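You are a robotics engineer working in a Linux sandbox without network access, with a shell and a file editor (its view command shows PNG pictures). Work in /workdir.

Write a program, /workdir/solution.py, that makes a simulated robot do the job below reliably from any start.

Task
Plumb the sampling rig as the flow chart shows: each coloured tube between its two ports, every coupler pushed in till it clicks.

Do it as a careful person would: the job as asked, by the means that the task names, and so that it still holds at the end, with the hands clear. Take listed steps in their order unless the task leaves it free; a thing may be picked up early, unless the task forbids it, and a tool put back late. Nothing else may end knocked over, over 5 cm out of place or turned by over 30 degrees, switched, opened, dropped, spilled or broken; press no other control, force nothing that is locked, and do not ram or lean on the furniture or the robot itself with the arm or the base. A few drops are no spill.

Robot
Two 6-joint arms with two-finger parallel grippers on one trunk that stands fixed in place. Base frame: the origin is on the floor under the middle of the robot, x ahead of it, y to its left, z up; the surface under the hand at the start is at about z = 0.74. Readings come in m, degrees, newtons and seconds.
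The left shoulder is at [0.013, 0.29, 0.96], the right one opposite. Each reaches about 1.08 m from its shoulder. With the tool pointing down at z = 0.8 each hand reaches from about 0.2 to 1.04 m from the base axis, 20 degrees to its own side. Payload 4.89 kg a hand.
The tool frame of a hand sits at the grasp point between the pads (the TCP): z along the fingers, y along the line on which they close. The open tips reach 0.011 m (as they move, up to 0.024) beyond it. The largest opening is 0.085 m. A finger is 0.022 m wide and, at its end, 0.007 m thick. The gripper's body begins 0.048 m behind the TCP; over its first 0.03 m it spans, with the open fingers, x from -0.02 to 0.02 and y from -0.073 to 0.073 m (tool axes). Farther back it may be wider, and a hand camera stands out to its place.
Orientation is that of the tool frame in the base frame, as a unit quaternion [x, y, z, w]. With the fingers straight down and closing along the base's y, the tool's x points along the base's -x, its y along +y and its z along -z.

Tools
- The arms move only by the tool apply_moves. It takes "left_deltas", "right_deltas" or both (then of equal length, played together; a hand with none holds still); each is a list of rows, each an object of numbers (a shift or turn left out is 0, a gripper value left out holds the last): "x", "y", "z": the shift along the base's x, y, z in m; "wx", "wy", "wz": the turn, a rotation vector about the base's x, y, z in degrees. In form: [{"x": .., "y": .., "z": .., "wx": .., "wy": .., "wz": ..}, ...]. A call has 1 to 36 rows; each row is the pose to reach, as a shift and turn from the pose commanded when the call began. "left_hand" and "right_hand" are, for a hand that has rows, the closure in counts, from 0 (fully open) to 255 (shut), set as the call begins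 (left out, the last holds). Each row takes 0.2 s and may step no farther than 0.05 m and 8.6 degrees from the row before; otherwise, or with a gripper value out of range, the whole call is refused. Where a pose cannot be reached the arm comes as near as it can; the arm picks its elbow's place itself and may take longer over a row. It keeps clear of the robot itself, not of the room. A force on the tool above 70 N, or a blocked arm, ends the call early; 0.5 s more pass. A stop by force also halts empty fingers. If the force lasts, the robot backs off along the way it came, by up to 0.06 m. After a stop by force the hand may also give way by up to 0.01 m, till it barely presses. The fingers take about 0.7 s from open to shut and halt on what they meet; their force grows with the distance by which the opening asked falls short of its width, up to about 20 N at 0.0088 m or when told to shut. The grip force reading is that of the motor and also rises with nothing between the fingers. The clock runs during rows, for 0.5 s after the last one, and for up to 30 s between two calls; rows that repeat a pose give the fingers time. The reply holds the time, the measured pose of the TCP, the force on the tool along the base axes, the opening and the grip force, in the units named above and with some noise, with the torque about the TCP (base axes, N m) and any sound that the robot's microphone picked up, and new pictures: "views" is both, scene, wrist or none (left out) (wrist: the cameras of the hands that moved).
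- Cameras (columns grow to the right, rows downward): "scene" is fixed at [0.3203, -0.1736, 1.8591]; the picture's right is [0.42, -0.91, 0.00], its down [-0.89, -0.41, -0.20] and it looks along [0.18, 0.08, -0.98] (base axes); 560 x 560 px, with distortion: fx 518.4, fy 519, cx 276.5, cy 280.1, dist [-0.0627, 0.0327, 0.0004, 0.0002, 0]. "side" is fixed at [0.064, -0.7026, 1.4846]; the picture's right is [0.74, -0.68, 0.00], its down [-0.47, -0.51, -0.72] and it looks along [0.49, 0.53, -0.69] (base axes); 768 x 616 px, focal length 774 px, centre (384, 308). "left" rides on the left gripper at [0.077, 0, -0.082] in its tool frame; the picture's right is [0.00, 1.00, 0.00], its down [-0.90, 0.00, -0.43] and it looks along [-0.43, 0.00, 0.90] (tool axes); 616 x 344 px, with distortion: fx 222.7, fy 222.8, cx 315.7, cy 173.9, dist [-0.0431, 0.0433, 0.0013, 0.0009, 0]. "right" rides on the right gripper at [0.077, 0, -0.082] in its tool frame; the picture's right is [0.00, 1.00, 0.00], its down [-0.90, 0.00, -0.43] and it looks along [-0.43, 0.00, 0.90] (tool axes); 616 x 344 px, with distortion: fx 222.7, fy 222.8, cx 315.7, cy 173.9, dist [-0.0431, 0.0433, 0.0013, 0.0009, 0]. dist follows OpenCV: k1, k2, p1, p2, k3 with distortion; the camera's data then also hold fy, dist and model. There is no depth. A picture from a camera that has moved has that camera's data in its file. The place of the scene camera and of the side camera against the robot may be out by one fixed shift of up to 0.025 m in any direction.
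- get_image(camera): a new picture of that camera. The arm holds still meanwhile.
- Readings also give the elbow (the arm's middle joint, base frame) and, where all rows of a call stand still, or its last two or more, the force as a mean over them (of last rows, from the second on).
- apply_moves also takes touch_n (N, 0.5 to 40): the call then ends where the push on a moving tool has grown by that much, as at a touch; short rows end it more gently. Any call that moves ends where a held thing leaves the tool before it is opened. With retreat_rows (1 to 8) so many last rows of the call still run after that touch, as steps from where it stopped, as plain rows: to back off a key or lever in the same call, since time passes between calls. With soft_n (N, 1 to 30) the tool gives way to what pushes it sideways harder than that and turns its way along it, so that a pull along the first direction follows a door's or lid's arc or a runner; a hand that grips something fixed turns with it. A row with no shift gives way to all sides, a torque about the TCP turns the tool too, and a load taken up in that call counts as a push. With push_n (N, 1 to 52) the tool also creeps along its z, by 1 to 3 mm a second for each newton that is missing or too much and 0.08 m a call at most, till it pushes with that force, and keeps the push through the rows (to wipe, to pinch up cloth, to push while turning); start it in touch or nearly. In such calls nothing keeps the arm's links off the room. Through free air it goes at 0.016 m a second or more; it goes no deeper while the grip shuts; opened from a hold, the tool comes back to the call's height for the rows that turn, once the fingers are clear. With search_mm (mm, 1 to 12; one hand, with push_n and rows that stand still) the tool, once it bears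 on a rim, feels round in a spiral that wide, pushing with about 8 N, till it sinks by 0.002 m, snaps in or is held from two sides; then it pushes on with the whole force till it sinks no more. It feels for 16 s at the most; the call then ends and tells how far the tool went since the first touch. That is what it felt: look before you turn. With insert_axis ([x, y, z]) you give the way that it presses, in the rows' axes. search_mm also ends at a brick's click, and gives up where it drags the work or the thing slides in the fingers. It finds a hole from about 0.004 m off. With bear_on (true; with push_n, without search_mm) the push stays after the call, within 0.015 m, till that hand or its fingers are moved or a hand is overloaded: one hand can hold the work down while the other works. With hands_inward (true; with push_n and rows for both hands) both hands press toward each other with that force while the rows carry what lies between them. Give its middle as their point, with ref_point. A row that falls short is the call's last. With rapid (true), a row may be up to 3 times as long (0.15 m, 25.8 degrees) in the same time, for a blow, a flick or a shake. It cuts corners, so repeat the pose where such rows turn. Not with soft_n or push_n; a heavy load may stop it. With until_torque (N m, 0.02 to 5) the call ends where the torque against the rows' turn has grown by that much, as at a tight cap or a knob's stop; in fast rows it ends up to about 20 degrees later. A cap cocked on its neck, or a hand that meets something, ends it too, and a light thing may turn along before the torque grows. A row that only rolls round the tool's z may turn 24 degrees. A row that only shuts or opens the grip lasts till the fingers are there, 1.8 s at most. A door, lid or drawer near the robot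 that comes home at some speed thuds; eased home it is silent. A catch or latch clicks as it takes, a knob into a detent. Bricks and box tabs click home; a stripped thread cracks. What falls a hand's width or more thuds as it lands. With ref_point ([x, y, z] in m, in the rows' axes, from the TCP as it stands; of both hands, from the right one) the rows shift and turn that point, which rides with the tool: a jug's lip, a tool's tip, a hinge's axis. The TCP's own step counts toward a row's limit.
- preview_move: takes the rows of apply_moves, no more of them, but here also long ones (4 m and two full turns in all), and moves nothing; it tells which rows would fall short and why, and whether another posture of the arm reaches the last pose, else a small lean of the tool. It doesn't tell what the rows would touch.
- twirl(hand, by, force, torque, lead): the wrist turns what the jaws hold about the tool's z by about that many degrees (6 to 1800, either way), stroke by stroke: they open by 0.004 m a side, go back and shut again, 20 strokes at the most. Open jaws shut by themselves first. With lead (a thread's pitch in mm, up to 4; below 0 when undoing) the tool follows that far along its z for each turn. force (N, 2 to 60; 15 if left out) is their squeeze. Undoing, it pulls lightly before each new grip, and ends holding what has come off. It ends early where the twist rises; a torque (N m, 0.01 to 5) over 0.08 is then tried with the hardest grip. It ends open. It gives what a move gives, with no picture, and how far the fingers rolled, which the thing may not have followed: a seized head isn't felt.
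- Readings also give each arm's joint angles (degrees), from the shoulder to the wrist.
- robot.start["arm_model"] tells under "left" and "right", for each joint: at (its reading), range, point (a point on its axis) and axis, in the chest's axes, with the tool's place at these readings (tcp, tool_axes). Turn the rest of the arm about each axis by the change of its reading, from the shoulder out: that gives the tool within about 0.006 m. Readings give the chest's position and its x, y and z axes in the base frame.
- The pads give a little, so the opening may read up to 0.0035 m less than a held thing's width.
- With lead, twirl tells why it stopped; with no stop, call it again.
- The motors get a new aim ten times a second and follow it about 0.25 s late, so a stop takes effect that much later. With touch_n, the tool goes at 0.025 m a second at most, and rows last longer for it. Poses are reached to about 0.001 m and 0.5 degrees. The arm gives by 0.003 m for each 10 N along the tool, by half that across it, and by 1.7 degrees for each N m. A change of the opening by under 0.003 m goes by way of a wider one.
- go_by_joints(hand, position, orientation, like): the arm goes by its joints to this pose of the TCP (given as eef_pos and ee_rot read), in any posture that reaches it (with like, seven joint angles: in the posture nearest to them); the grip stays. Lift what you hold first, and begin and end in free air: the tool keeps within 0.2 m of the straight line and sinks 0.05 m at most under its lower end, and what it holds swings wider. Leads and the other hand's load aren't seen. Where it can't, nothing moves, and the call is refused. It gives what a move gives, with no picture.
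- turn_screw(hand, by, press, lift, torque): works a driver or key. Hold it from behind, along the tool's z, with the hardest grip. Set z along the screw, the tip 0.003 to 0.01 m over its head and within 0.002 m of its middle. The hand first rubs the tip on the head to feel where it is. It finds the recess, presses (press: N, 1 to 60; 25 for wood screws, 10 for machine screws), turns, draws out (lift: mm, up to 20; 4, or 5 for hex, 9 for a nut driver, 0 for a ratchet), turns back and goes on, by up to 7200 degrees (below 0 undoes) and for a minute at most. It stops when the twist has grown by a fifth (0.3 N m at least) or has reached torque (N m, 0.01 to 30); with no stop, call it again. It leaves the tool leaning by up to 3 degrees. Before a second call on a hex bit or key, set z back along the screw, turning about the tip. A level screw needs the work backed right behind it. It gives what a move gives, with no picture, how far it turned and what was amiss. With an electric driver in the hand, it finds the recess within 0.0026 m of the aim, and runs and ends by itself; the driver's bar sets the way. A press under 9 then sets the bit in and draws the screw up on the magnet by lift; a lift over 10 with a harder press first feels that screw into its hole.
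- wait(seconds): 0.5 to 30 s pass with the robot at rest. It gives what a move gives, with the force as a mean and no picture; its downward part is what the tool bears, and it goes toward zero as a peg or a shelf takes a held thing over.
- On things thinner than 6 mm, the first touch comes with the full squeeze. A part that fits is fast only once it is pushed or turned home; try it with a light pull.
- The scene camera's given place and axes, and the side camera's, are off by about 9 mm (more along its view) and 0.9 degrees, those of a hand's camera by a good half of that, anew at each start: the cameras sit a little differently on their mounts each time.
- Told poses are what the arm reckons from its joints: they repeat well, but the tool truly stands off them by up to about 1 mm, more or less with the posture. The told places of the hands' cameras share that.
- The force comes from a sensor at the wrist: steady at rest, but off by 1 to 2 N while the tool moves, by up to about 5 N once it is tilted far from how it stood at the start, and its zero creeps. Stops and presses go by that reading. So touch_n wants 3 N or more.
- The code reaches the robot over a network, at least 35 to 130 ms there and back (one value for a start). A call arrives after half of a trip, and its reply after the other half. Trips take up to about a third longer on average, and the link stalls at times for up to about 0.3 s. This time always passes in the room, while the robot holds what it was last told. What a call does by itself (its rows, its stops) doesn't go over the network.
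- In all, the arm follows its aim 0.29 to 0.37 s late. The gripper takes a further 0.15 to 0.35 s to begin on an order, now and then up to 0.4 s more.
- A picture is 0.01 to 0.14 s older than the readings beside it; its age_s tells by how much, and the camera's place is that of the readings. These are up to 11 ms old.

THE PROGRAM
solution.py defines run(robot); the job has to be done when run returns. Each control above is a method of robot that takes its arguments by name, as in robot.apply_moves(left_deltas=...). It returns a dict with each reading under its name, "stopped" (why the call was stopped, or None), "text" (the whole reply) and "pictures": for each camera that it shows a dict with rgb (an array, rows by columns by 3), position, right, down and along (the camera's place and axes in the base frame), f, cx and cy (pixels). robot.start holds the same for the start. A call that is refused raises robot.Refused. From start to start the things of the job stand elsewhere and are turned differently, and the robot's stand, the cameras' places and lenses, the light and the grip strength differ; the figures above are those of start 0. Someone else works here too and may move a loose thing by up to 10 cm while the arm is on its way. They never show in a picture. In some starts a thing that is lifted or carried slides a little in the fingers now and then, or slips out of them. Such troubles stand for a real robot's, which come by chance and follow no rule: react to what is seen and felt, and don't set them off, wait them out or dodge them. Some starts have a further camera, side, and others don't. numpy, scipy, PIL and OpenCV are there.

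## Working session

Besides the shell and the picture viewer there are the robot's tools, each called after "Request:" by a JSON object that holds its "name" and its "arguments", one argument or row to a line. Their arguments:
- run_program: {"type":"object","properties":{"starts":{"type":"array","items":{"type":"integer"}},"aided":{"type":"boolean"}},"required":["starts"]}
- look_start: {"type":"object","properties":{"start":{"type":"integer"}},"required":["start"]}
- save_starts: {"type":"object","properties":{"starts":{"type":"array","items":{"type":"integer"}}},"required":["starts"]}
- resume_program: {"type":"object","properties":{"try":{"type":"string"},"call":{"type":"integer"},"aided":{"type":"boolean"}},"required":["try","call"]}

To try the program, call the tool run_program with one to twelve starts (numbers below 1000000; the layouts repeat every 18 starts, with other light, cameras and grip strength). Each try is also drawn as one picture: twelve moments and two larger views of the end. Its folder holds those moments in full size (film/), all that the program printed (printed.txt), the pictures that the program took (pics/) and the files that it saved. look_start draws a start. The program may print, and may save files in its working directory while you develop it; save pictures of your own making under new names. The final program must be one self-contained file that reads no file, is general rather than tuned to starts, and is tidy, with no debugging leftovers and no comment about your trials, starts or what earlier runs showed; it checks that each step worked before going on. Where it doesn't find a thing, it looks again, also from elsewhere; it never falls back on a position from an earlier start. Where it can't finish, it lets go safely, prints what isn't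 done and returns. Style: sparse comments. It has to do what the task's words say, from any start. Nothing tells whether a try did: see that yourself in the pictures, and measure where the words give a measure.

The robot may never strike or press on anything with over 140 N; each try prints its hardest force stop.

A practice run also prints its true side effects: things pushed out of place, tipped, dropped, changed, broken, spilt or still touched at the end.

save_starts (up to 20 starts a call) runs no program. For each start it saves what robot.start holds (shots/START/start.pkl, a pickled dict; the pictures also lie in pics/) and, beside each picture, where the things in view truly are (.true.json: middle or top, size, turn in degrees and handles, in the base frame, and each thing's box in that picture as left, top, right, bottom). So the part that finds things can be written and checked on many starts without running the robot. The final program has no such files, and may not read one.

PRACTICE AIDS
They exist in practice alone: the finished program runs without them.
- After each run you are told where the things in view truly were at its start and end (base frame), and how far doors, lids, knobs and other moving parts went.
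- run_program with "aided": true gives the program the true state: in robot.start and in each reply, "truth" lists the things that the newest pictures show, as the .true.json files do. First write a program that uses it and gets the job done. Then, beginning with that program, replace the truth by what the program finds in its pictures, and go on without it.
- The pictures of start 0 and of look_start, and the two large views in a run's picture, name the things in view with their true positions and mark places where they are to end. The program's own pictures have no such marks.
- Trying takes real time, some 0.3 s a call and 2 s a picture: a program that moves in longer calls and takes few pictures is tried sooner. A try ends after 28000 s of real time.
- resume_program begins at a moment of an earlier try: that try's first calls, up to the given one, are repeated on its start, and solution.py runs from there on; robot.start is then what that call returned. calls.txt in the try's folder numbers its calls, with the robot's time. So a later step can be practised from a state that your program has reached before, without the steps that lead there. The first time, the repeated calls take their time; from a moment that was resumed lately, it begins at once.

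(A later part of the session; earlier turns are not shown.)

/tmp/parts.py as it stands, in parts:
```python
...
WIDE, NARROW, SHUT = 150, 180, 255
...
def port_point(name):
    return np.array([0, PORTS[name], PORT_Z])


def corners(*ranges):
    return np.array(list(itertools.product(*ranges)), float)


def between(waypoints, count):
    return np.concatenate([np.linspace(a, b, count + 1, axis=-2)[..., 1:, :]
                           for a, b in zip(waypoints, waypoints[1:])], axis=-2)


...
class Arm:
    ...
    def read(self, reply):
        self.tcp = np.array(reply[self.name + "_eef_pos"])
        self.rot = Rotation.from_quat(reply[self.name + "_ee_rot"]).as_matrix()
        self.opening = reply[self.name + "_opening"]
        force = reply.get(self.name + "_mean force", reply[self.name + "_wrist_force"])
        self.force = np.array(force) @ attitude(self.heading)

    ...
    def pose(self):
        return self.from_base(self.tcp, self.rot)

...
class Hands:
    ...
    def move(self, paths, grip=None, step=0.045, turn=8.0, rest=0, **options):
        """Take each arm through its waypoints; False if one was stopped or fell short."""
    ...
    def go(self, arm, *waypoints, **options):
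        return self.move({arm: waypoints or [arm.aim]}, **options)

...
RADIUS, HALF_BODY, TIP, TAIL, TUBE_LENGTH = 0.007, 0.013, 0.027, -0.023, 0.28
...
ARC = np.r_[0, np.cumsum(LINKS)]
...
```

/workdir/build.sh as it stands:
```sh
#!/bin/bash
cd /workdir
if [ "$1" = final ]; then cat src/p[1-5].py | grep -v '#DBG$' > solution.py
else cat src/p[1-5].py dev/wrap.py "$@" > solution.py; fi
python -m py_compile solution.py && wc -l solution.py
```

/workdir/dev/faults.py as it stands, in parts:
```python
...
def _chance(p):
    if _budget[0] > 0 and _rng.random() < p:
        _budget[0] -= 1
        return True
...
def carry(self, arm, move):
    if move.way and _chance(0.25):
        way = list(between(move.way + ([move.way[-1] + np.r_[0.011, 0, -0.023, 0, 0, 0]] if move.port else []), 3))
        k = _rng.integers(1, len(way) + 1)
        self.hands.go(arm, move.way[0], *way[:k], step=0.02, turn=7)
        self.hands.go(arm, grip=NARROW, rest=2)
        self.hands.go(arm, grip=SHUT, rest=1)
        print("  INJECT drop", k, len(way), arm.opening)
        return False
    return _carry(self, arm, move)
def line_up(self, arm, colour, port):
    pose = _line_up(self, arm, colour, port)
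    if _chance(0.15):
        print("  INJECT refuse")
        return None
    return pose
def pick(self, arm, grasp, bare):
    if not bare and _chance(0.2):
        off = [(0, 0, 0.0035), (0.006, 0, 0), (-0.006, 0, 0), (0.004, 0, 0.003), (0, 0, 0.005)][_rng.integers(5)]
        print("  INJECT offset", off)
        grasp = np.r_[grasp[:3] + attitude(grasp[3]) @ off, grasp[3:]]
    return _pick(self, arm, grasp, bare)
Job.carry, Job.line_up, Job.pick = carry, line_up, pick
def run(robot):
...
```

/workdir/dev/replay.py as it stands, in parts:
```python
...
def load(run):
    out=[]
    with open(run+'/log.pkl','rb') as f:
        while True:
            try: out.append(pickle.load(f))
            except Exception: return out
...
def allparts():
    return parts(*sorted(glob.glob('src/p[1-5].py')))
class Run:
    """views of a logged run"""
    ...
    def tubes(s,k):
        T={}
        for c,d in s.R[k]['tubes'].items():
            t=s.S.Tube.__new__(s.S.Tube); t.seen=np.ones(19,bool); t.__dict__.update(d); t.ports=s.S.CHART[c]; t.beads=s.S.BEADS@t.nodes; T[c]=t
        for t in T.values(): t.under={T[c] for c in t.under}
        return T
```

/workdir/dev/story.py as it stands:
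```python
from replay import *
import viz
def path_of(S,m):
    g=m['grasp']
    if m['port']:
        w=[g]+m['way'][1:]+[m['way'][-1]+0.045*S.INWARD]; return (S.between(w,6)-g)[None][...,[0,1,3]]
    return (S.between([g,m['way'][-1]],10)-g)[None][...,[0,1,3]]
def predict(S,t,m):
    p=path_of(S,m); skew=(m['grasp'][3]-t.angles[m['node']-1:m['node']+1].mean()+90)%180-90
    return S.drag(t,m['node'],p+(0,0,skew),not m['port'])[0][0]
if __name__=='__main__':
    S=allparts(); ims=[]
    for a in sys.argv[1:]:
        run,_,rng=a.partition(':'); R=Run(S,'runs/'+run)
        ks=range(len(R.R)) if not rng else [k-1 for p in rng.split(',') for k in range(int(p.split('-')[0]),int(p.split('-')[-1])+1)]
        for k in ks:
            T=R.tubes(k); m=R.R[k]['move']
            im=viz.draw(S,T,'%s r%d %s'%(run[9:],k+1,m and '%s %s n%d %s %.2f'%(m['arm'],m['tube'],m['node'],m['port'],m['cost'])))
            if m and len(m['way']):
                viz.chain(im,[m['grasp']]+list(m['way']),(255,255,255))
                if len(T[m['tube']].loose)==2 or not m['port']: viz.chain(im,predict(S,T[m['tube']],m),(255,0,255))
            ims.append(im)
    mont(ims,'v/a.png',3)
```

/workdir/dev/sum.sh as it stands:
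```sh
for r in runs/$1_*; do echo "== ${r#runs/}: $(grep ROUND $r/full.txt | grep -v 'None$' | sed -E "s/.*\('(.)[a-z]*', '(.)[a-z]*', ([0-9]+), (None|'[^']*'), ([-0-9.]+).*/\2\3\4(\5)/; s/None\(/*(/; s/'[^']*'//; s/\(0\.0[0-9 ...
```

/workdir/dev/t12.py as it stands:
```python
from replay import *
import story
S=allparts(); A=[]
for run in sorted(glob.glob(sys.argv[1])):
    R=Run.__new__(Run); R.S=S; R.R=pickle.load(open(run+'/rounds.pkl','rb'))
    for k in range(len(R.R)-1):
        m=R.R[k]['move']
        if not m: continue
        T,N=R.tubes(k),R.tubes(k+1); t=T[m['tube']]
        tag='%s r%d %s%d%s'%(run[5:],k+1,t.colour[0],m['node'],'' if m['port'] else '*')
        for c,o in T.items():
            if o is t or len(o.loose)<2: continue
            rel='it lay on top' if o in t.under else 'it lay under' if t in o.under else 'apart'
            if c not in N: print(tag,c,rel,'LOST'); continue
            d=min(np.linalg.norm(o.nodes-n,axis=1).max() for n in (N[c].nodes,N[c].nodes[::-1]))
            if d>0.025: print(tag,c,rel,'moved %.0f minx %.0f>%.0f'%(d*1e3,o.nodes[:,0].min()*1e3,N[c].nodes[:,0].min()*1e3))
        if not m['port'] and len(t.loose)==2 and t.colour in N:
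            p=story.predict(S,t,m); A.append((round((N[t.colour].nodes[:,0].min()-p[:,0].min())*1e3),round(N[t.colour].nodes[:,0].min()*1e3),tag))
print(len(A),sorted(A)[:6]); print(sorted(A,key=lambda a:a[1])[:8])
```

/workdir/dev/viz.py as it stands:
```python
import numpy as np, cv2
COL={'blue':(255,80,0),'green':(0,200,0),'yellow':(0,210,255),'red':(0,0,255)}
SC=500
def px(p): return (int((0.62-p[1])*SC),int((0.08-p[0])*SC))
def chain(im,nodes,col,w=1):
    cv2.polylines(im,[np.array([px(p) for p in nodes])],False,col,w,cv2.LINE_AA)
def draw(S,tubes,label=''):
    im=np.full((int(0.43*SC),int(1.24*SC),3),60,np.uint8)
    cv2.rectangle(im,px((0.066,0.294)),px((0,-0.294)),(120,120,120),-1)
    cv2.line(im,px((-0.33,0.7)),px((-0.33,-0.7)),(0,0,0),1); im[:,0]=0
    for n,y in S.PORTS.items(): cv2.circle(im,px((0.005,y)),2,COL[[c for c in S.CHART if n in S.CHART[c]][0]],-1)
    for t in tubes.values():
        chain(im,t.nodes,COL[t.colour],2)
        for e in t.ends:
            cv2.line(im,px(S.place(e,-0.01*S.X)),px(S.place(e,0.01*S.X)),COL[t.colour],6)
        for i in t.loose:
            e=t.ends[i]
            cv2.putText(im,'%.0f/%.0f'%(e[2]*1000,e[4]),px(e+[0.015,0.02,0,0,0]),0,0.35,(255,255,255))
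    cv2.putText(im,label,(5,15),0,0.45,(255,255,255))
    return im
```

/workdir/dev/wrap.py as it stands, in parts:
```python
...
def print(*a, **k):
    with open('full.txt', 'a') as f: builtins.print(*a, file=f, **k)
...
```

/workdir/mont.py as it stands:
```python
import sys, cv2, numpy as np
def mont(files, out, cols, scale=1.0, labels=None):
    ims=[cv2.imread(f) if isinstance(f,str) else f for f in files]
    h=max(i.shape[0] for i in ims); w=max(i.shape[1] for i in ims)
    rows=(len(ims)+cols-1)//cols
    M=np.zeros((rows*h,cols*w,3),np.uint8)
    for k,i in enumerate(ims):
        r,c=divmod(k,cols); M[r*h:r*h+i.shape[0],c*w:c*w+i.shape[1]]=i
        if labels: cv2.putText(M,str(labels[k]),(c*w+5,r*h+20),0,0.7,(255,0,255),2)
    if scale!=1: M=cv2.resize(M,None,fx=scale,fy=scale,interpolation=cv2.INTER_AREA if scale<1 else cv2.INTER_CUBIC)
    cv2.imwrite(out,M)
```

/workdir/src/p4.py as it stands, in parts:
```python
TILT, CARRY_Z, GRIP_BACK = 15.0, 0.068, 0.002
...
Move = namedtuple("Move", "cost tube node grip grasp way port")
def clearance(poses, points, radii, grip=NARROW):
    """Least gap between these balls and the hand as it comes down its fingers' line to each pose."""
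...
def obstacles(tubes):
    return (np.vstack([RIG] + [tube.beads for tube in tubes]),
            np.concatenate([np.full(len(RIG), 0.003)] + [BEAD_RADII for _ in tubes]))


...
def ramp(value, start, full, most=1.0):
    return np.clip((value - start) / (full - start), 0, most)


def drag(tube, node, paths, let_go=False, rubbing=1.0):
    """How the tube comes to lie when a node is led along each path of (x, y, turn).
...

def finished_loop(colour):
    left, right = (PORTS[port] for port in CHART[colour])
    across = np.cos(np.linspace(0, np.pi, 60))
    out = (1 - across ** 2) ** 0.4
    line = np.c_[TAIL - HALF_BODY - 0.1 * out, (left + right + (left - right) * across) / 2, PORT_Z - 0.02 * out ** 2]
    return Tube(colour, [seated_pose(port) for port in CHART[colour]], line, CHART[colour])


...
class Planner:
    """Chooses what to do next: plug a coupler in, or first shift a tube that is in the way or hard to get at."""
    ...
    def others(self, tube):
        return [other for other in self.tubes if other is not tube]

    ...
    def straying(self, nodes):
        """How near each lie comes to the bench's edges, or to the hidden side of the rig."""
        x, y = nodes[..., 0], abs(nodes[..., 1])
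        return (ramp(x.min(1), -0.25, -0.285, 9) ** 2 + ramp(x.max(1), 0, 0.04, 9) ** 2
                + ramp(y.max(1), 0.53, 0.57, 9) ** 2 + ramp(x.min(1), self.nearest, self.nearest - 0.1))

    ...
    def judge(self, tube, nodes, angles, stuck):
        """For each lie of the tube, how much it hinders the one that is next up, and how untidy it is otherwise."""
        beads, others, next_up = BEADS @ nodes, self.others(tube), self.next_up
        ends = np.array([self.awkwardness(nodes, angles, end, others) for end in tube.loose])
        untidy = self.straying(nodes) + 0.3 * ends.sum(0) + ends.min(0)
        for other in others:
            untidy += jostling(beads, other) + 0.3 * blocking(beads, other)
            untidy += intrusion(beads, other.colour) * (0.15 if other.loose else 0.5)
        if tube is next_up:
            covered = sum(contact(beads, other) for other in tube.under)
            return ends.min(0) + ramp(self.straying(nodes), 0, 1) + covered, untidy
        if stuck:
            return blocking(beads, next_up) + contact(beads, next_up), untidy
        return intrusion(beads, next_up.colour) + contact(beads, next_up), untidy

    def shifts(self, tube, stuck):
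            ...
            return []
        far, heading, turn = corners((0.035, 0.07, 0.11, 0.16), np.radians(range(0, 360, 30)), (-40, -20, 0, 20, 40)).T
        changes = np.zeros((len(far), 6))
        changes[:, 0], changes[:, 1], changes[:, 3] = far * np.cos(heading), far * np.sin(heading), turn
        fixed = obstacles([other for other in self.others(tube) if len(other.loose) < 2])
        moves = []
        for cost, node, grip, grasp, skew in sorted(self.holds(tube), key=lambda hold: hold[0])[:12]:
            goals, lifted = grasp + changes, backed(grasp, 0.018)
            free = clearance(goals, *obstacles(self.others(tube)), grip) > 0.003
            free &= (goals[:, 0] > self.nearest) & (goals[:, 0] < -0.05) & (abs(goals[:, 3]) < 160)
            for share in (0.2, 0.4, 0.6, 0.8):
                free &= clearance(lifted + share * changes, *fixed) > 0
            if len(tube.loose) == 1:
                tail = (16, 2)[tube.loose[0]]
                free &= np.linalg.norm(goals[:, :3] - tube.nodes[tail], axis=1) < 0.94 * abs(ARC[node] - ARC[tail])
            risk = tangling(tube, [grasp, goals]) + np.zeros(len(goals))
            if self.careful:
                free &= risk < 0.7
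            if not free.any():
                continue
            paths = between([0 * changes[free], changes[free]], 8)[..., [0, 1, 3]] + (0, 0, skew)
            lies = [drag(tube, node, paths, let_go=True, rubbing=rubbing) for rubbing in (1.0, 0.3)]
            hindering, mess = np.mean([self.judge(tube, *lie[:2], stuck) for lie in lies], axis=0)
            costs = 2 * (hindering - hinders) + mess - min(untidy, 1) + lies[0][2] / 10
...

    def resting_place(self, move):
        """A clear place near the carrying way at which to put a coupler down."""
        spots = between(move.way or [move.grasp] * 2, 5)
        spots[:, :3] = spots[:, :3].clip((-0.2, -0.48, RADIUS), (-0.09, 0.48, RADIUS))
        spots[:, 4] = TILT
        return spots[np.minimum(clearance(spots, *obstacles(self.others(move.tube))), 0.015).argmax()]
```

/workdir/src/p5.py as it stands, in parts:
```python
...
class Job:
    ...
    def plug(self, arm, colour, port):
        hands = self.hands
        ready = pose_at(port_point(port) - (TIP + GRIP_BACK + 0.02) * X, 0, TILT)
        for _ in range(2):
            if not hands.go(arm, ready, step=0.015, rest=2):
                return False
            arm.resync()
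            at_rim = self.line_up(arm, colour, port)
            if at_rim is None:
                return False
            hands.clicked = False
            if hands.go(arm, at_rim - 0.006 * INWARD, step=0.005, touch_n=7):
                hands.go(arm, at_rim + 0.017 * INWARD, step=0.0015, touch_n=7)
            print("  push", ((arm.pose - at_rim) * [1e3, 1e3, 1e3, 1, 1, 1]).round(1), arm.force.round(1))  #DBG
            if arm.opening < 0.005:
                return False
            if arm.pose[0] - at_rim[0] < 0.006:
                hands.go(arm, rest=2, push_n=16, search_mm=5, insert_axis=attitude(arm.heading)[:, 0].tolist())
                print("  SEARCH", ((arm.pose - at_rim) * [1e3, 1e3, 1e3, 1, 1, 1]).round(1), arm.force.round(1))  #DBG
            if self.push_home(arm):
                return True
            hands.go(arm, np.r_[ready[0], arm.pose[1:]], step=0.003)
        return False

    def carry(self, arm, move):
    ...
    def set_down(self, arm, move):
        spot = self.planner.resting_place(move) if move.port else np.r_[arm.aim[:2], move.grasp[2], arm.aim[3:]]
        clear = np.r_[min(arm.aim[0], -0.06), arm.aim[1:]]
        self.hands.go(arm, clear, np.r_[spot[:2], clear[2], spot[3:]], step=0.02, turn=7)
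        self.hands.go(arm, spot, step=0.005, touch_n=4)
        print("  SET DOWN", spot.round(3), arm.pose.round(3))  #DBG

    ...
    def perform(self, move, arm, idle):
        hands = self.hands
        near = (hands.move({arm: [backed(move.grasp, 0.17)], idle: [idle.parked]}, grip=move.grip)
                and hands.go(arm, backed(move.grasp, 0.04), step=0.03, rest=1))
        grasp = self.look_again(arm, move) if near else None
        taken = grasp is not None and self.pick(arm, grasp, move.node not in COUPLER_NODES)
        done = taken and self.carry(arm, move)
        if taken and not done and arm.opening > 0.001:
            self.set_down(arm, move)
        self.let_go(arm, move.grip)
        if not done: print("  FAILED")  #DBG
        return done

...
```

```bash
cd /workdir && bash dev/sum.sh 011 | grep -v FAILED | cut -c1-230; python dev/t12.py 'runs/011*'
```

```text
== 011_start0: g1 g17 g17 b1 b17 b1 y17(1.94) y6*(-4.82) y1 r1 r17 r1  snaps 8 second 0 search 2
    r2:  INJECT refuse
    r2:  SET DOWN [-1.39e-01 -3.70e-02  7.00e-03 -8.21e+01  1.50e+01  0.00e+00] [-1.3800e-01 -3.6000e-02  7.0000e-03 -8.2104e+01  1.5089e+01  1.8400e-01]
    r4:  INJECT refuse
    r4:  SET DOWN [-2.00000e-01  4.26000e-01  7.00000e-03  1.04885e+02  1.50000e+01
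    r5:  INJECT offset (0, 0, 0.005)
    r6:  INJECT offset (0, 0, 0.0035)
    r10:   #266 t=425.9 heard: thud
    r10:  INJECT drop 4 12 0.0
== 011_start1: g1(0.36) g1(0.72) g17 b1 b17 b17 b17(0.3) b10*(-3.85) b12*(-2.88) b17 y1 y17 r17 r1  snaps 8 second 0 search 2
    r1:  INJECT drop 2 12 0.0
    r5:  INJECT refuse
    r5:  SET DOWN [-2.00000e-01  8.20000e-02  7.00000e-03 -1.14449e+02  1.50000e+01
    r6:  INJECT refuse
    r6:  SET DOWN [-2.0000e-01  9.4000e-02  7.0000e-03 -9.9964e+01  1.5000e+01  0.0000e+00] [-2.00000e-01  9.50000e-02  7.00000e-03 -1.00279e+02  1.50030e+01
    r7:  INJECT offset (0.004, 0, 0.003)
    r7:  INJECT drop 9 12 0.0
== 011_start12: b17*(-2.83) g17 g1(0.25) g1 b1*(-4.18) g1 b17 y17(1.59) y4*(-3.82) r17*(-2.63) y1 r1 r17  snaps 6 second 18 search 0
    r3:  INJECT refuse
    r3:  SET DOWN [-1.6700e-01  2.1500e-01  7.0000e-03  7.2726e+01  1.5000e+01  0.0000e+00] [-1.6800e-01  2.1500e-01  7.0000e-03  7.2570e+01  1.5081e+01  2.8
    r4:  INJECT offset (0.004, 0, 0.003)
    r4:  INJECT drop 9 12 0.0
    r7:  INJECT refuse
    r7:  SET DOWN [-2.0000e-01  1.4800e-01  7.0000e-03 -7.2854e+01  1.5000e+01  0.0000e+00] [-2.0000e-01  1.4800e-01  8.0000e-03 -7.2700e+01  1.4952e+01  3.8
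    r7:   #180 t=290.1 heard: thud, thud, thud
    r10:  INJECT drop 5 6 0.0136
    r10:  SET DOWN [-1.9600e-01 -4.7500e-01  7.0000e-03 -8.8792e+01  0.0000e+00  0.0000e+00] [-1.9600e-01 -4.7500e-01  1.3000e-02 -8.8816e+01 -8.0000e-02  8.2
    r16:Not done: blue tube to sample OUT, blue tube to sensor IN
== 011_start14: g1(0.27) g17 b17 b1 y1(0.22) y17 r17*(-3.08) y17 y17(0.33) r1(0.1) r1(0.77) r17  snaps 8 second 0 search 1
    r6:  INJECT drop 2 12 0.0
    r7:  INJECT drop 5 6 0.0109
    r7:  SET DOWN [-2.3500e-01 -4.2100e-01  7.0000e-03 -8.3191e+01  0.0000e+00  0.0000e+00] [-2.3400e-01 -4.2100e-01  1.4000e-02 -8.2989e+01  2.4800e-01  6.6
    r8:  INJECT drop 5 12 0.0
    r10:  INJECT drop 10 12 0.0
    r11:  INJECT offset (0.004, 0, 0.003)
== 011_start15: y17*(-3.18) y17 y1 r1(0.13) r17 r1 g1(0.15) b17(0.43) g1*(-1.48) g8*(-3.62) b1 g17(0.51) g1  snaps 8 second 0 search 0
    r1:  INJECT offset (0.006, 0, 0)
    r1:  INJECT drop 4 6 0.0
    r4:  INJECT refuse
    r4:  SET DOWN [-2.0000e-01 -9.4000e-02  7.0000e-03  9.1942e+01  1.5000e+01  0.0000e+00] [-2.0000e-01 -9.5000e-02  8.0000e-03  9.1730e+01  1.4871e+01 -1.5
    r7:  INJECT offset (0, 0, 0.005)
    r7:  SET DOWN [-9.0000e-02  4.2900e-01  7.0000e-03  7.3799e+01  1.5000e+01  0.0000e+00] [-9.0000e-02  4.3000e-01  1.1000e-02  7.3744e+01  1.4941e+01 -3.0
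    r8:  INJECT offset (0, 0, 0.0035)
== 011_start4: r17 r1 g1(0.66) g1*(-4.95) b17(0.77) g17*(-2.48) b1 y1 y17 y1 g17(0.56) y17*(-3.43) g1 y1 y17  snaps 8 second 0 search 2
    r3:  INJECT drop 9 12 0.0
    r6:  INJECT drop 4 6 0.0
    r8:   #207 t=333.6 heard: thud
    r8:  INJECT drop 6 12 0.0
    r9:   #228 t=366.7 heard: thud
    r9:  INJECT drop 2 12 0.0
    r10:  INJECT drop 10 12 0.0
== 011_start7: r17*(-3.39) y1 y17 y17 r1(0.2) r8*(-3.0) r17(1.1) r8*(1.89) r6*(-5.31) r1 g1(1.8) g17(0.18) g17 b17 b1  snaps 8 second 0 search 1
    r3:  INJECT drop 3 12 0.0
    r5:  INJECT drop 12 12 0.0
    r8:  INJECT drop 6 6 0.0037
    r8:  SET DOWN [-1.350e-01 -2.320e-01  7.000e-03  6.679e+01  1.500e+01  0.000e+00] [-1.3400e-01 -2.3300e-01  6.0000e-03  6.6578e+01  1.5010e+01  4.5000e-0
    r12:  INJECT offset (0.004, 0, 0.003)
    r12:  SET DOWN [-1.24e-01 -2.40e-02  7.00e-03 -6.99e+01  1.50e+01  0.00e+00] [-1.2400e-01 -2.4000e-02  1.0000e-02 -6.9403e+01  1.4911e+01  2.6800e-01]
== 011_start8: r17 r1 r1 r1 b1 b17 g1(2.73) y17*(-4.89) g17 y1 y17 y17(0.3)  snaps 8 second 0 search 1
    r2:  INJECT drop 6 12 0.0
    r3:  INJECT drop 2 12 0.0
    r4:  INJECT offset (-0.006, 0, 0)
    r11:  INJECT drop 5 12 0.0
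13 [(-24, -281, '011_start4 r6 g17*'), (-7, -225, '011_start7 r6 r8*'), (-5, -236, '011_start4 r12 y17*'), (-5, -216, '011_start4 r4 g1*'), (-2, -228, '011_start7 r1 r17*'), (0, -257, '011_start12 r5 b1*')]
[(-24, -281, '011_start4 r6 g17*'), (0, -257, '011_start12 r5 b1*'), (0, -255, '011_start14 r7 r17*'), (22, -241, '011_start15 r9 g1*'), (-5, -236, '011_start4 r12 y17*'), (0, -236, '011_start8 r8 y17*'), (5, -232, '011_start12 r1 b17*'), (8, -228, '011_start15 r10 g8*')]
```

```bash
cd /workdir && python - <<'E'
s=open('src/p4.py').read()
a=s.index('    def resting_place')
s=s[:a]+'''    def resting_place(self, move):
        """A clear place near its port at which to put a carried coupler down."""
        tube, port = move.tube, port_point(move.port)
        spots = corners((-0.07, -0.11, -0.15, -0.19), port[1] + np.linspace(-0.16, 0.16, 9), (RADIUS,),
                        (-100, -50, 0, 50, 100), (TILT,), (0,))
        spots = spots[has_slack(tube, move.node, spots)]
        paths = between(np.broadcast_arrays(move.grasp, *move.way, spots), 6) - move.grasp
        nodes, angles, kink = drag(tube, move.node, paths[..., [0, 1, 3]], let_go=True)
        costs = self.judge(tube, nodes, angles, stuck=True)[1] + kink / 10 + np.linalg.norm(spots[:, :3] - port, axis=1)
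        costs += 9 * ramp(clearance(spots, *obstacles(self.others(tube))), 0.012, 0)
        return spots[(costs + ramp(nodes[..., 0].min(1), -0.2, -0.28)).argmin()]
'''
s=s.replace('''            if len(tube.loose) == 1:
                tail = (16, 2)[tube.loose[0]]
                free &= np.linalg.norm(goals[:, :3] - tube.nodes[tail], axis=1) < 0.94 * abs(ARC[node] - ARC[tail])
''','')
s=s.replace("free = clearance(goals, *obstacles(self.others(tube)), grip) > 0.003","free = has_slack(tube, node, goals) & (clearance(goals, *obstacles(self.others(tube)), grip) > 0.003)")
s=s.replace('''def finished_loop(''','''def has_slack(tube, node, goals):
    """Whether the node can go to each goal without pulling at a plugged end."""
    tail = (16, 2)[tube.loose[0]]
    span = np.linalg.norm(goals[:, :3] - tube.nodes[tail], axis=1)
    return (span < 0.94 * abs(ARC[node] - ARC[tail])) | (len(tube.loose) == 2)


def finished_loop(''')
open('src/p4.py','w').write(s)
E
cat > dev/t14.py <<'E'
from replay import *
import viz
S=allparts(); ims=[]
for run,ks in (('011_start12',(2,3,7,8)),('011_start0',(1,4,10)),('011_start8',(5,7,10)),('010_start65',(3,6,9)),('010_start57',(7,11))):
    R=Run.__new__(Run); R.S=S; R.R=pickle.load(open('runs/'+run+'/rounds.pkl','rb'))
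    for k in ks:
        T=R.tubes(k-1); d=dict(R.R[k-1]['move']); d.pop('arm'); d['tube']=T[d['tube']]; m=S.Move(**d)
        P=S.Planner(R.R[0]['frames'][0][0][0]); P.tubes=list(T.values()); P.next_up=m.tube; t0=time.time()
        sp=P.resting_place(m); im=viz.draw(S,T,'%s r%d %.1fs'%(run,k,time.time()-t0)); w=[m.grasp,*m.way,sp]; viz.chain(im,w,(255,255,255))
        viz.chain(im,S.drag(m.tube,m.node,(S.between(w,6)-m.grasp)[None][...,[0,1,3]],True)[0][0],(255,0,255)); ims.append(im)
mont(ims,'v/a.png',3)
E
python dev/t14.py
```

```text
(no output)
```

View /workdir/v/a.png

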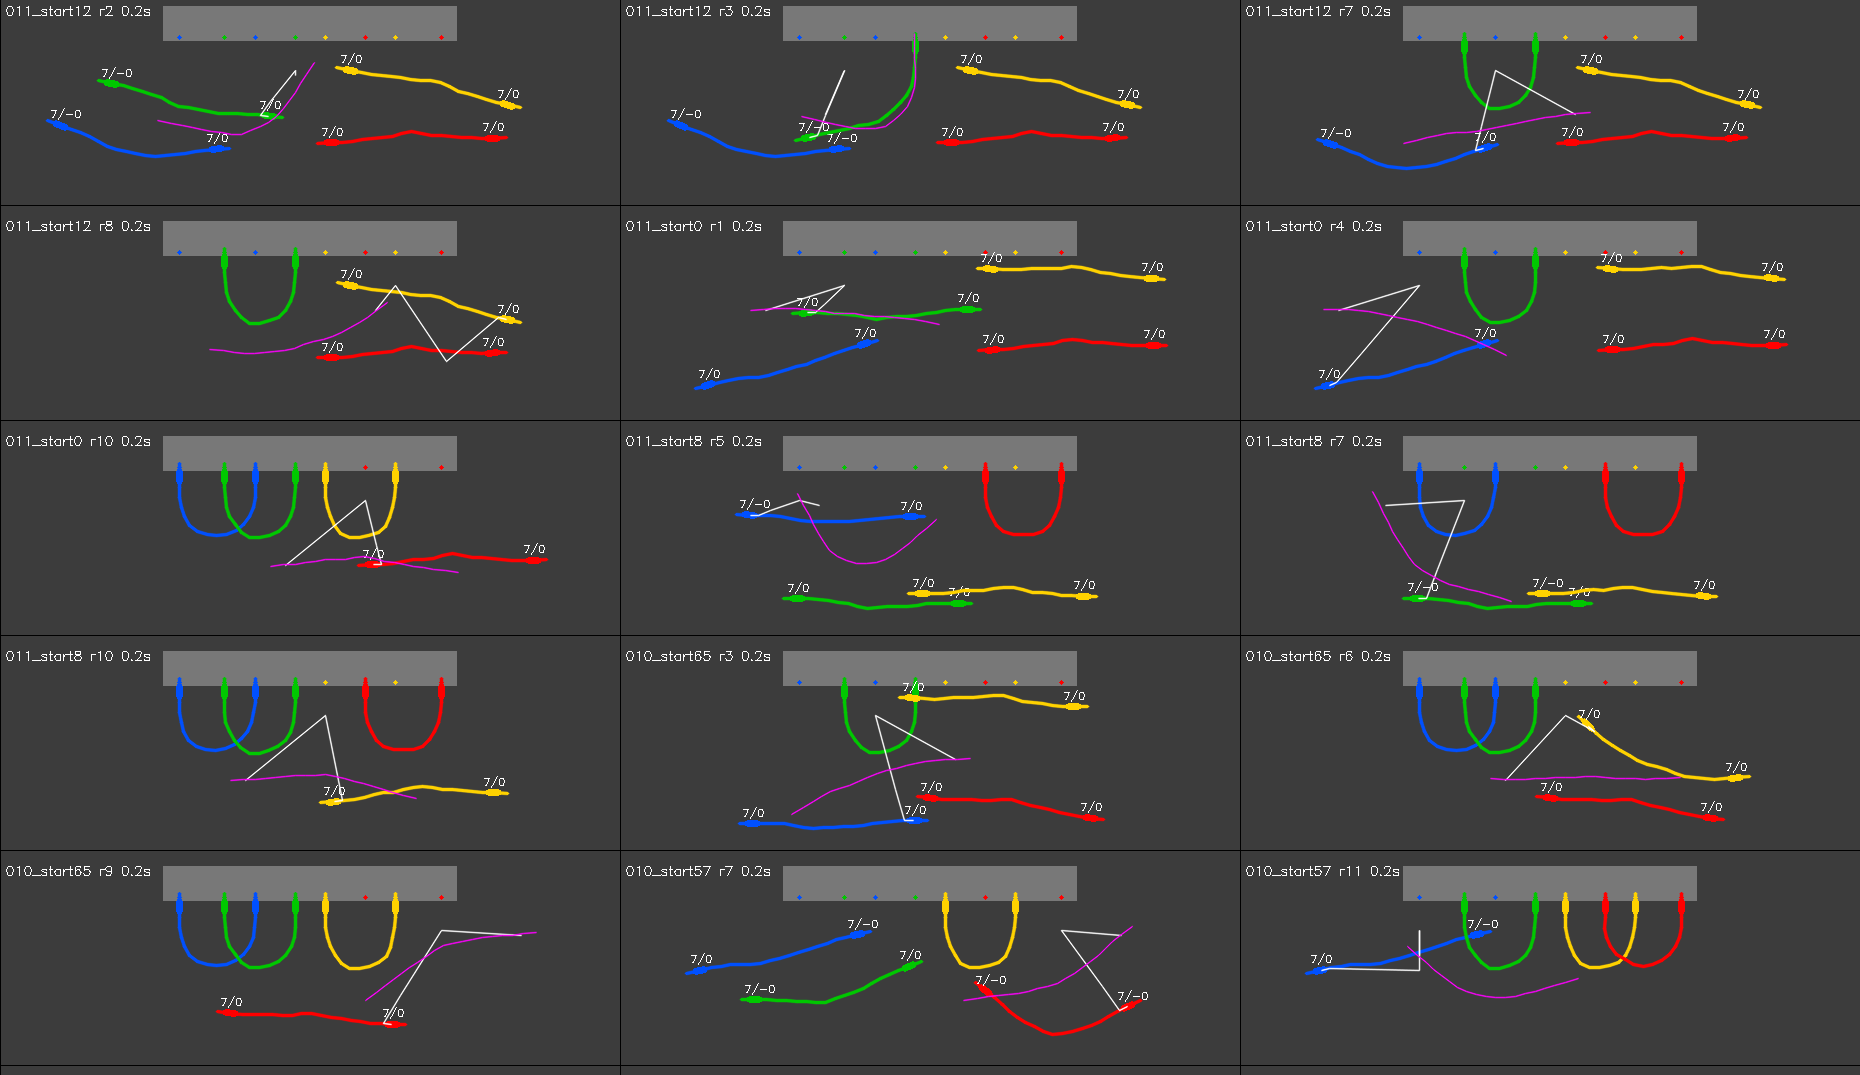

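```bash
cd /workdir && python - <<'E'
s=open('src/p4.py').read()
s=s.replace('''        untidy = self.straying(nodes) + 0.3 * ends.sum(0) + ends.min(0)
''','''        sprung = (len(tube.loose) == 2) * ramp(np.ptp(angles, axis=1), 50, 130)
        untidy = self.straying(nodes) + sprung + 0.3 * ends.sum(0) + ends.min(0)
''')
open('src/p4.py','w').write(s)
s=open('src/p5.py').read()
s=s.replace('''            hands.go(arm, np.r_[ready[0], arm.pose[1:]], step=0.003)
        return False
''','''            if not hands.go(arm, np.r_[ready[0], arm.pose[1:]], step=0.0015, touch_n=14):
                hands.go(arm, arm.pose, grip=NARROW, rest=6)
                return False
        return False
''')
s=s.replace("if taken and not done and arm.opening > 0.001:","if taken and not done and 0.001 < arm.opening < 0.017:")
s=s.replace('print("  SET DOWN", spot.round(3), arm.pose.round(3))','print("  SET DOWN", spot.round(2).tolist(), arm.pose[2].round(3))')
open('src/p5.py','w').write(s)
s=open('dev/faults.py').read()
s=s.replace("_chance(0.25)","_chance(0.1)").replace("_chance(0.15)","_chance(0.3)").replace("_chance(0.2)","_chance(0.1)")
s=s.replace("Job.carry, Job.line_up, Job.pick = carry","""_push_home, _plug = Job.push_home, Job.plug
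class _Slip(Exception): pass
def push_home(self, arm):
    if _chance(0.12):
        print("  INJECT slip half in")
        raise _Slip
    ok = _push_home(self, arm)
    if _chance(0.1):
        print("  INJECT doubt", ok)
        return False
    return ok
_carry1 = carry
def carry(self, arm, move):
    try: return _carry1(self, arm, move)
    except _Slip:
        self.hands.go(arm, arm.pose, grip=NARROW, rest=6)
        return False
Job.push_home = push_home
Job.carry, Job.line_up, Job.pick = carry""")
open('dev/faults.py','w').write(s)
E
./build.sh dev/faults.py; python dev/t6.py 3 9 10 12 13 15 17
```

```text
1203 solution.py
r10*(-2.2) g1*(-5.0) g17(0.0) g1(0.0) y17(0.0) y1(0.0) r17(0.0) r1(0.0) b1(0.9) b17(0.2) 3 8
b17*(-3.7) y17(0.0) y1(0.0) r1(0.0) r17(0.0) g1(0.1) g17(0.0) b17(0.0) b1(0.0) 9 8
r17*(-2.5) g1(0.2) g17(0.0) b17(0.0) b1(0.0) y17(1.9) y3*(-0.2) y1(0.0) r1(0.0) r17(0.0) 10 8
b17*(-3.0) g17(0.0) g1(0.0) b17(0.0) b1(0.0) y17(1.6) y3*(-2.9) y1(0.0) r17(0.0) r1(0.0) 12 8
r17*(-3.8) g1(1.4) g17(0.3) b1(0.3) b17(0.0) y1(1.5) r6*(-2.1) y17(0.0) r1(0.0) r17(0.0) 13 8
y17*(-3.2) y17(0.0) y1(0.0) r1(0.1) r17(0.0) g1(0.1) g17(0.0) b17(0.0) b1(0.0) 15 8
r17*(-3.6) y17(0.0) y1(0.0) r17(0.0) r1(0.0) g17(0.2) g1(0.0) b1(0.0) b17(0.0) 17 8
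```

Request:
{"name": "run_program", "arguments": {
  "starts": [12,3,10,11,13,17,6,9],
  "aided": true
}}

```text
start 12: the program ran to its end; ended at 592 s after 383 calls; force stops 0; side effects: none; picture: runs/012_start12/film.png
truly, at the start (base frame, m): blue tube middle [0.476, 0.356, 0.745]; blue tube coupler middle [0.459, 0.51, 0.747], turned 2.0 degrees; blue tube coupler middle [0.571, 0.235, 0.747], turned -35.0 degrees; green tube middle [0.496, 0.29, 0.743]; green tube coupler middle [0.538, 0.447, 0.747], turned -7.0 degrees; green tube coupler middle [0.473, 0.129, 0.747], turned -3.0 degrees; yellow tube middle [0.537, -0.189, 0.743]; yellow tube coupler middle [0.566, -0.029, 0.747], turned -9.0 degrees; yellow tube coupler middle [0.495, -0.347, 0.747], turned -9.0 degrees; red tube middle [0.432, -0.154, 0.743]; red tube coupler middle [0.421, 0.009, 0.747], turned 5.0 degrees; red tube coupler middle [0.429, -0.317, 0.747], turned 6.0 degrees
truly, at the end (base frame, m): blue tube middle [0.531, 0.235, 0.777]; blue tube coupler middle [0.614, 0.312, 0.785], turned -92.0 degrees; blue tube coupler middle [0.613, 0.16, 0.785], turned 131.0 degrees; green tube middle [0.529, 0.15, 0.774]; green tube coupler middle [0.613, 0.22, 0.785], turned -89.0 degrees; green tube coupler middle [0.613, 0.08, 0.785], turned 141.0 degrees; yellow tube middle [0.529, -0.051, 0.775]; yellow tube coupler middle [0.613, 0.02, 0.785], turned -106.0 degrees; yellow tube coupler middle [0.613, -0.12, 0.785], turned 168.0 degrees; red tube middle [0.53, -0.135, 0.776]; red tube coupler middle [0.613, -0.06, 0.785], turned -117.0 degrees; red tube coupler middle [0.613, -0.212, 0.784], turned -148.0 degrees
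All four tubes are plugged in. rounds 15 failed 3 cpu 88

start 3: the program ran to its end; ended at 912 s after 570 calls; force stops 2, the hardest at 70 N; side effects: none; picture: runs/012_start3/film.png
truly, at the start (base frame, m): blue tube middle [0.564, 0.252, 0.743]; blue tube coupler middle [0.534, 0.413, 0.747], turned 18.0 degrees; blue tube coupler middle [0.606, 0.095, 0.747], turned 16.0 degrees; green tube middle [0.556, 0.141, 0.745]; green tube coupler middle [0.588, 0.301, 0.747], turned -99.0 degrees; green tube coupler middle [0.543, -0.021, 0.747], turned 8.0 degrees; yellow tube middle [0.621, -0.343, 0.743]; yellow tube coupler middle [0.596, -0.182, 0.747], turned 10.0 degrees; yellow tube coupler middle [0.628, -0.506, 0.747], turned 4.0 degrees; red tube middle [0.595, -0.394, 0.745]; red tube coupler middle [0.657, -0.243, 0.747], turned -114.0 degrees; red tube coupler middle [0.526, -0.542, 0.747], turned -12.0 degrees; flow chart middle [0.936, -0.172, 0.873], turned -98.0 degrees
truly, at the end (base frame, m): blue tube middle [0.581, 0.137, 0.776]; blue tube coupler middle [0.663, 0.212, 0.785], turned -87.0 degrees; blue tube coupler middle [0.663, 0.06, 0.785], turned -58.0 degrees; green tube middle [0.578, 0.055, 0.793]; green tube coupler middle [0.663, 0.12, 0.785], turned -57.0 degrees; green tube coupler middle [0.662, -0.02, 0.784], turned 153.0 degrees; yellow tube middle [0.579, -0.15, 0.776]; yellow tube coupler middle [0.663, -0.08, 0.785], turned -135.0 degrees; yellow tube coupler middle [0.664, -0.22, 0.785], turned 126.0 degrees; red tube middle [0.582, -0.236, 0.779]; red tube coupler middle [0.664, -0.16, 0.785], turned 89.0 degrees; red tube coupler middle [0.663, -0.312, 0.785], turned 90.0 degrees
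All four tubes are plugged in. rounds 24 failed 10 cpu 174

start 10: the program ran to its end; ended at 585 s after 378 calls; force stops 0; side effects: none; picture: runs/012_start10/film.png
truly, at the start (base frame, m): blue tube middle [0.338, 0.27, 0.743]; blue tube coupler middle [0.338, 0.433, 0.747], turned 7.0 degrees; blue tube coupler middle [0.35, 0.107, 0.747], turned 6.0 degrees; green tube middle [0.481, 0.212, 0.743]; green tube coupler middle [0.475, 0.376, 0.747], turned 8.0 degrees; green tube coupler middle [0.501, 0.051, 0.747], turned 8.0 degrees; yellow tube middle [0.417, -0.251, 0.743]; yellow tube coupler middle [0.468, -0.097, 0.747], turned -16.0 degrees; yellow tube coupler middle [0.353, -0.402, 0.747], turned -16.0 degrees; red tube middle [0.389, -0.208, 0.745]; red tube coupler middle [0.34, -0.052, 0.747], turned 27.0 degrees; red tube coupler middle [0.443, -0.362, 0.747], turned -63.0 degrees; flow chart middle [0.764, -0.03, 0.873], turned -78.0 degrees; sealed tubing carton middle [0.925, 0.43, 0.77], turned -83.0 degrees
truly, at the end (base frame, m): blue tube middle [0.431, 0.186, 0.776]; blue tube coupler middle [0.513, 0.262, 0.784], turned 52.0 degrees; blue tube coupler middle [0.513, 0.11, 0.785], turned -86.0 degrees; green tube middle [0.43, 0.102, 0.773]; green tube coupler middle [0.514, 0.17, 0.785], turned 0.0 degrees; green tube coupler middle [0.513, 0.03, 0.785], turned -89.0 degrees; yellow tube middle [0.429, -0.099, 0.775]; yellow tube coupler middle [0.513, -0.03, 0.785], turned -84.0 degrees; yellow tube coupler middle [0.513, -0.17, 0.785], turned -148.0 degrees; red tube middle [0.431, -0.186, 0.778]; red tube coupler middle [0.514, -0.11, 0.785], turned -103.0 degrees; red tube coupler middle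 [0.514, -0.262, 0.785], turned -87.0 degrees
All four tubes are plugged in. rounds 15 failed 4 cpu 99

start 11: the program ran to its end; ended at 567 s after 359 calls; force stops 0; side effects: none; picture: runs/012_start11/film.png
truly, at the start (base frame, m): blue tube middle [0.294, 0.193, 0.743]; blue tube coupler middle [0.298, 0.356, 0.747], turned 6.0 degrees; blue tube coupler middle [0.304, 0.03, 0.747], turned 5.0 degrees; green tube middle [0.456, 0.09, 0.743]; green tube coupler middle [0.441, 0.252, 0.747], turned 12.0 degrees; green tube coupler middle [0.485, -0.071, 0.747], turned 11.0 degrees; yellow tube middle [0.547, -0.126, 0.743]; yellow tube coupler middle [0.55, 0.037, 0.747], turned 0.0 degrees; yellow tube coupler middle [0.532, -0.288, 0.747], turned 0.0 degrees; red tube middle [0.336, -0.161, 0.743]; red tube coupler middle [0.35, 0.002, 0.747], turned -4.0 degrees; red tube coupler middle [0.308, -0.322, 0.747], turned -3.0 degrees
truly, at the end (base frame, m): blue tube middle [0.481, 0.187, 0.778]; blue tube coupler middle [0.563, 0.262, 0.785], turned -100.0 degrees; blue tube coupler middle [0.563, 0.11, 0.785], turned -119.0 degrees; green tube middle [0.48, 0.102, 0.773]; green tube coupler middle [0.563, 0.17, 0.785], turned 162.0 degrees; green tube coupler middle [0.563, 0.03, 0.785], turned -92.0 degrees; yellow tube middle [0.478, -0.1, 0.778]; yellow tube coupler middle [0.563, -0.03, 0.785], turned -149.0 degrees; yellow tube coupler middle [0.563, -0.17, 0.785], turned 26.0 degrees; red tube middle [0.481, -0.185, 0.775]; red tube coupler middle [0.563, -0.11, 0.785], turned -88.0 degrees; red tube coupler middle [0.564, -0.262, 0.785], turned -125.0 degrees
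All four tubes are plugged in. rounds 14 failed 2 cpu 84

start 13: the program ran to its end; ended at 661 s after 409 calls; force stops 0; side effects: none; picture: runs/012_start13/film.png
truly, at the start (base frame, m): blue tube middle [0.406, 0.057, 0.743]; blue tube coupler middle [0.416, 0.219, 0.747], turned 4.0 degrees; blue tube coupler middle [0.409, -0.106, 0.747], turned 2.0 degrees; green tube middle [0.61, 0.147, 0.743]; green tube coupler middle [0.571, 0.305, 0.747], turned 20.0 degrees; green tube coupler middle [0.662, -0.008, 0.747], turned 20.0 degrees; yellow tube middle [0.639, -0.28, 0.743]; yellow tube coupler middle [0.575, -0.13, 0.747], turned 27.0 degrees; yellow tube coupler middle [0.691, -0.435, 0.747], turned 25.0 degrees; red tube middle [0.568, -0.359, 0.744]; red tube coupler middle [0.621, -0.205, 0.752], turned 33.0 degrees; red tube coupler middle [0.505, -0.51, 0.747], turned -12.0 degrees
truly, at the end (base frame, m): blue tube middle [0.581, 0.136, 0.777]; blue tube coupler middle [0.663, 0.212, 0.785], turned -18.0 degrees; blue tube coupler middle [0.663, 0.06, 0.785], turned -84.0 degrees; green tube middle [0.58, 0.051, 0.773]; green tube coupler middle [0.663, 0.12, 0.785], turned -50.0 degrees; green tube coupler middle [0.664, -0.02, 0.785], turned -90.0 degrees; yellow tube middle [0.58, -0.149, 0.776]; yellow tube coupler middle [0.664, -0.08, 0.785], turned -176.0 degrees; yellow tube coupler middle [0.664, -0.22, 0.785], turned -172.0 degrees; red tube middle [0.581, -0.236, 0.777]; red tube coupler middle [0.663, -0.16, 0.785], turned 125.0 degrees; red tube coupler middle [0.664, -0.312, 0.785], turned -168.0 degrees
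All four tubes are plugged in. rounds 16 failed 4 cpu 101

start 17: the program ran to its end; ended at 520 s after 324 calls; force stops 0; side effects: none; picture: runs/012_start17/film.png
truly, at the start (base frame, m): blue tube middle [0.39, 0.266, 0.743]; blue tube coupler middle [0.398, 0.429, 0.747], turned 5.0 degrees; blue tube coupler middle [0.395, 0.103, 0.747], turned 3.0 degrees; green tube middle [0.563, 0.23, 0.743]; green tube coupler middle [0.606, 0.387, 0.747], turned -9.0 degrees; green tube coupler middle [0.534, 0.069, 0.747], turned -9.0 degrees; yellow tube middle [0.462, -0.144, 0.743]; yellow tube coupler middle [0.494, 0.017, 0.747], turned 3.0 degrees; yellow tube coupler middle [0.448, -0.306, 0.747], turned 10.0 degrees; red tube middle [0.492, -0.118, 0.745]; red tube coupler middle [0.42, 0.026, 0.747], turned -57.0 degrees; red tube coupler middle [0.523, -0.276, 0.747], turned 16.0 degrees; flow chart middle [0.905, 0.022, 0.873], turned -86.0 degrees
truly, at the end (base frame, m): blue tube middle [0.531, 0.237, 0.777]; blue tube coupler middle [0.613, 0.312, 0.785], turned -92.0 degrees; blue tube coupler middle [0.613, 0.16, 0.785], turned -87.0 degrees; green tube middle [0.529, 0.149, 0.774]; green tube coupler middle [0.612, 0.22, 0.785], turned -89.0 degrees; green tube coupler middle [0.613, 0.08, 0.785], turned -55.0 degrees; yellow tube middle [0.529, -0.05, 0.776]; yellow tube coupler middle [0.613, 0.02, 0.785], turned -85.0 degrees; yellow tube coupler middle [0.614, -0.12, 0.785], turned -85.0 degrees; red tube middle [0.531, -0.135, 0.779]; red tube coupler middle [0.614, -0.06, 0.785], turned -128.0 degrees; red tube coupler middle [0.614, -0.212, 0.785], turned -92.0 degrees
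All four tubes are plugged in. rounds 12 failed 2 cpu 79

start 6: the program ran to its end; ended at 566 s after 357 calls; force stops 0; side effects: none; picture: runs/012_start6/film.png
truly, at the start (base frame, m): blue tube middle [0.435, 0.299, 0.743]; blue tube coupler middle [0.505, 0.447, 0.747], turned -18.0 degrees; blue tube coupler middle [0.378, 0.146, 0.747], turned -19.0 degrees; green tube middle [0.497, 0.151, 0.743]; green tube coupler middle [0.55, 0.306, 0.747], turned -13.0 degrees; green tube coupler middle [0.457, -0.007, 0.747], turned -13.0 degrees; yellow tube middle [0.467, -0.323, 0.743]; yellow tube coupler middle [0.499, -0.163, 0.747], turned -10.0 degrees; yellow tube coupler middle [0.422, -0.48, 0.747], turned -10.0 degrees; red tube middle [0.348, -0.238, 0.743]; red tube coupler middle [0.341, -0.075, 0.747], turned 3.0 degrees; red tube coupler middle [0.341, -0.401, 0.747], turned 4.0 degrees; flow chart middle [0.809, 0.021, 0.873], turned -101.0 degrees
truly, at the end (base frame, m): blue tube middle [0.481, 0.135, 0.777]; blue tube coupler middle [0.564, 0.212, 0.785], turned -91.0 degrees; blue tube coupler middle [0.563, 0.06, 0.785], turned -76.0 degrees; green tube middle [0.479, 0.049, 0.774]; green tube coupler middle [0.563, 0.12, 0.785], turned -89.0 degrees; green tube coupler middle [0.563, -0.02, 0.785], turned -110.0 degrees; yellow tube middle [0.479, -0.15, 0.776]; yellow tube coupler middle [0.564, -0.08, 0.785], turned 164.0 degrees; yellow tube coupler middle [0.564, -0.22, 0.785], turned -64.0 degrees; red tube middle [0.48, -0.236, 0.779]; red tube coupler middle [0.563, -0.16, 0.785], turned 102.0 degrees; red tube coupler middle [0.564, -0.312, 0.785], turned -42.0 degrees
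All four tubes are plugged in. rounds 14 failed 4 cpu 80

start 9: the program ran to its end; ended at 543 s after 350 calls; force stops 0; side effects: none; picture: runs/012_start9/film.png
truly, at the start (base frame, m): blue tube middle [0.431, 0.315, 0.745]; blue tube coupler middle [0.436, 0.478, 0.747], turned 5.0 degrees; blue tube coupler middle [0.454, 0.155, 0.747], turned -1.0 degrees; green tube middle [0.422, 0.247, 0.743]; green tube coupler middle [0.482, 0.398, 0.747], turned -15.0 degrees; green tube coupler middle [0.391, 0.088, 0.747], turned -1.0 degrees; yellow tube middle [0.471, -0.278, 0.743]; yellow tube coupler middle [0.435, -0.119, 0.747], turned 14.0 degrees; yellow tube coupler middle [0.493, -0.44, 0.747], turned 14.0 degrees; red tube middle [0.357, -0.226, 0.743]; red tube coupler middle [0.314, -0.068, 0.747], turned 17.0 degrees; red tube coupler middle [0.388, -0.386, 0.747], turned 17.0 degrees; flow chart middle [0.819, 0.008, 0.873], turned -80.0 degrees
truly, at the end (base frame, m): blue tube middle [0.431, 0.186, 0.778]; blue tube coupler middle [0.513, 0.262, 0.785], turned -97.0 degrees; blue tube coupler middle [0.513, 0.11, 0.785], turned -94.0 degrees; green tube middle [0.43, 0.1, 0.775]; green tube coupler middle [0.514, 0.17, 0.785], turned 43.0 degrees; green tube coupler middle [0.513, 0.03, 0.785], turned -89.0 degrees; yellow tube middle [0.429, -0.1, 0.774]; yellow tube coupler middle [0.513, -0.03, 0.785], turned -38.0 degrees; yellow tube coupler middle [0.514, -0.17, 0.785], turned -97.0 degrees; red tube middle [0.431, -0.186, 0.778]; red tube coupler middle [0.514, -0.11, 0.785], turned -160.0 degrees; red tube coupler middle [0.514, -0.262, 0.785], turned -16.0 degrees
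All four tubes are plugged in. rounds 14 failed 3 cpu 90
```

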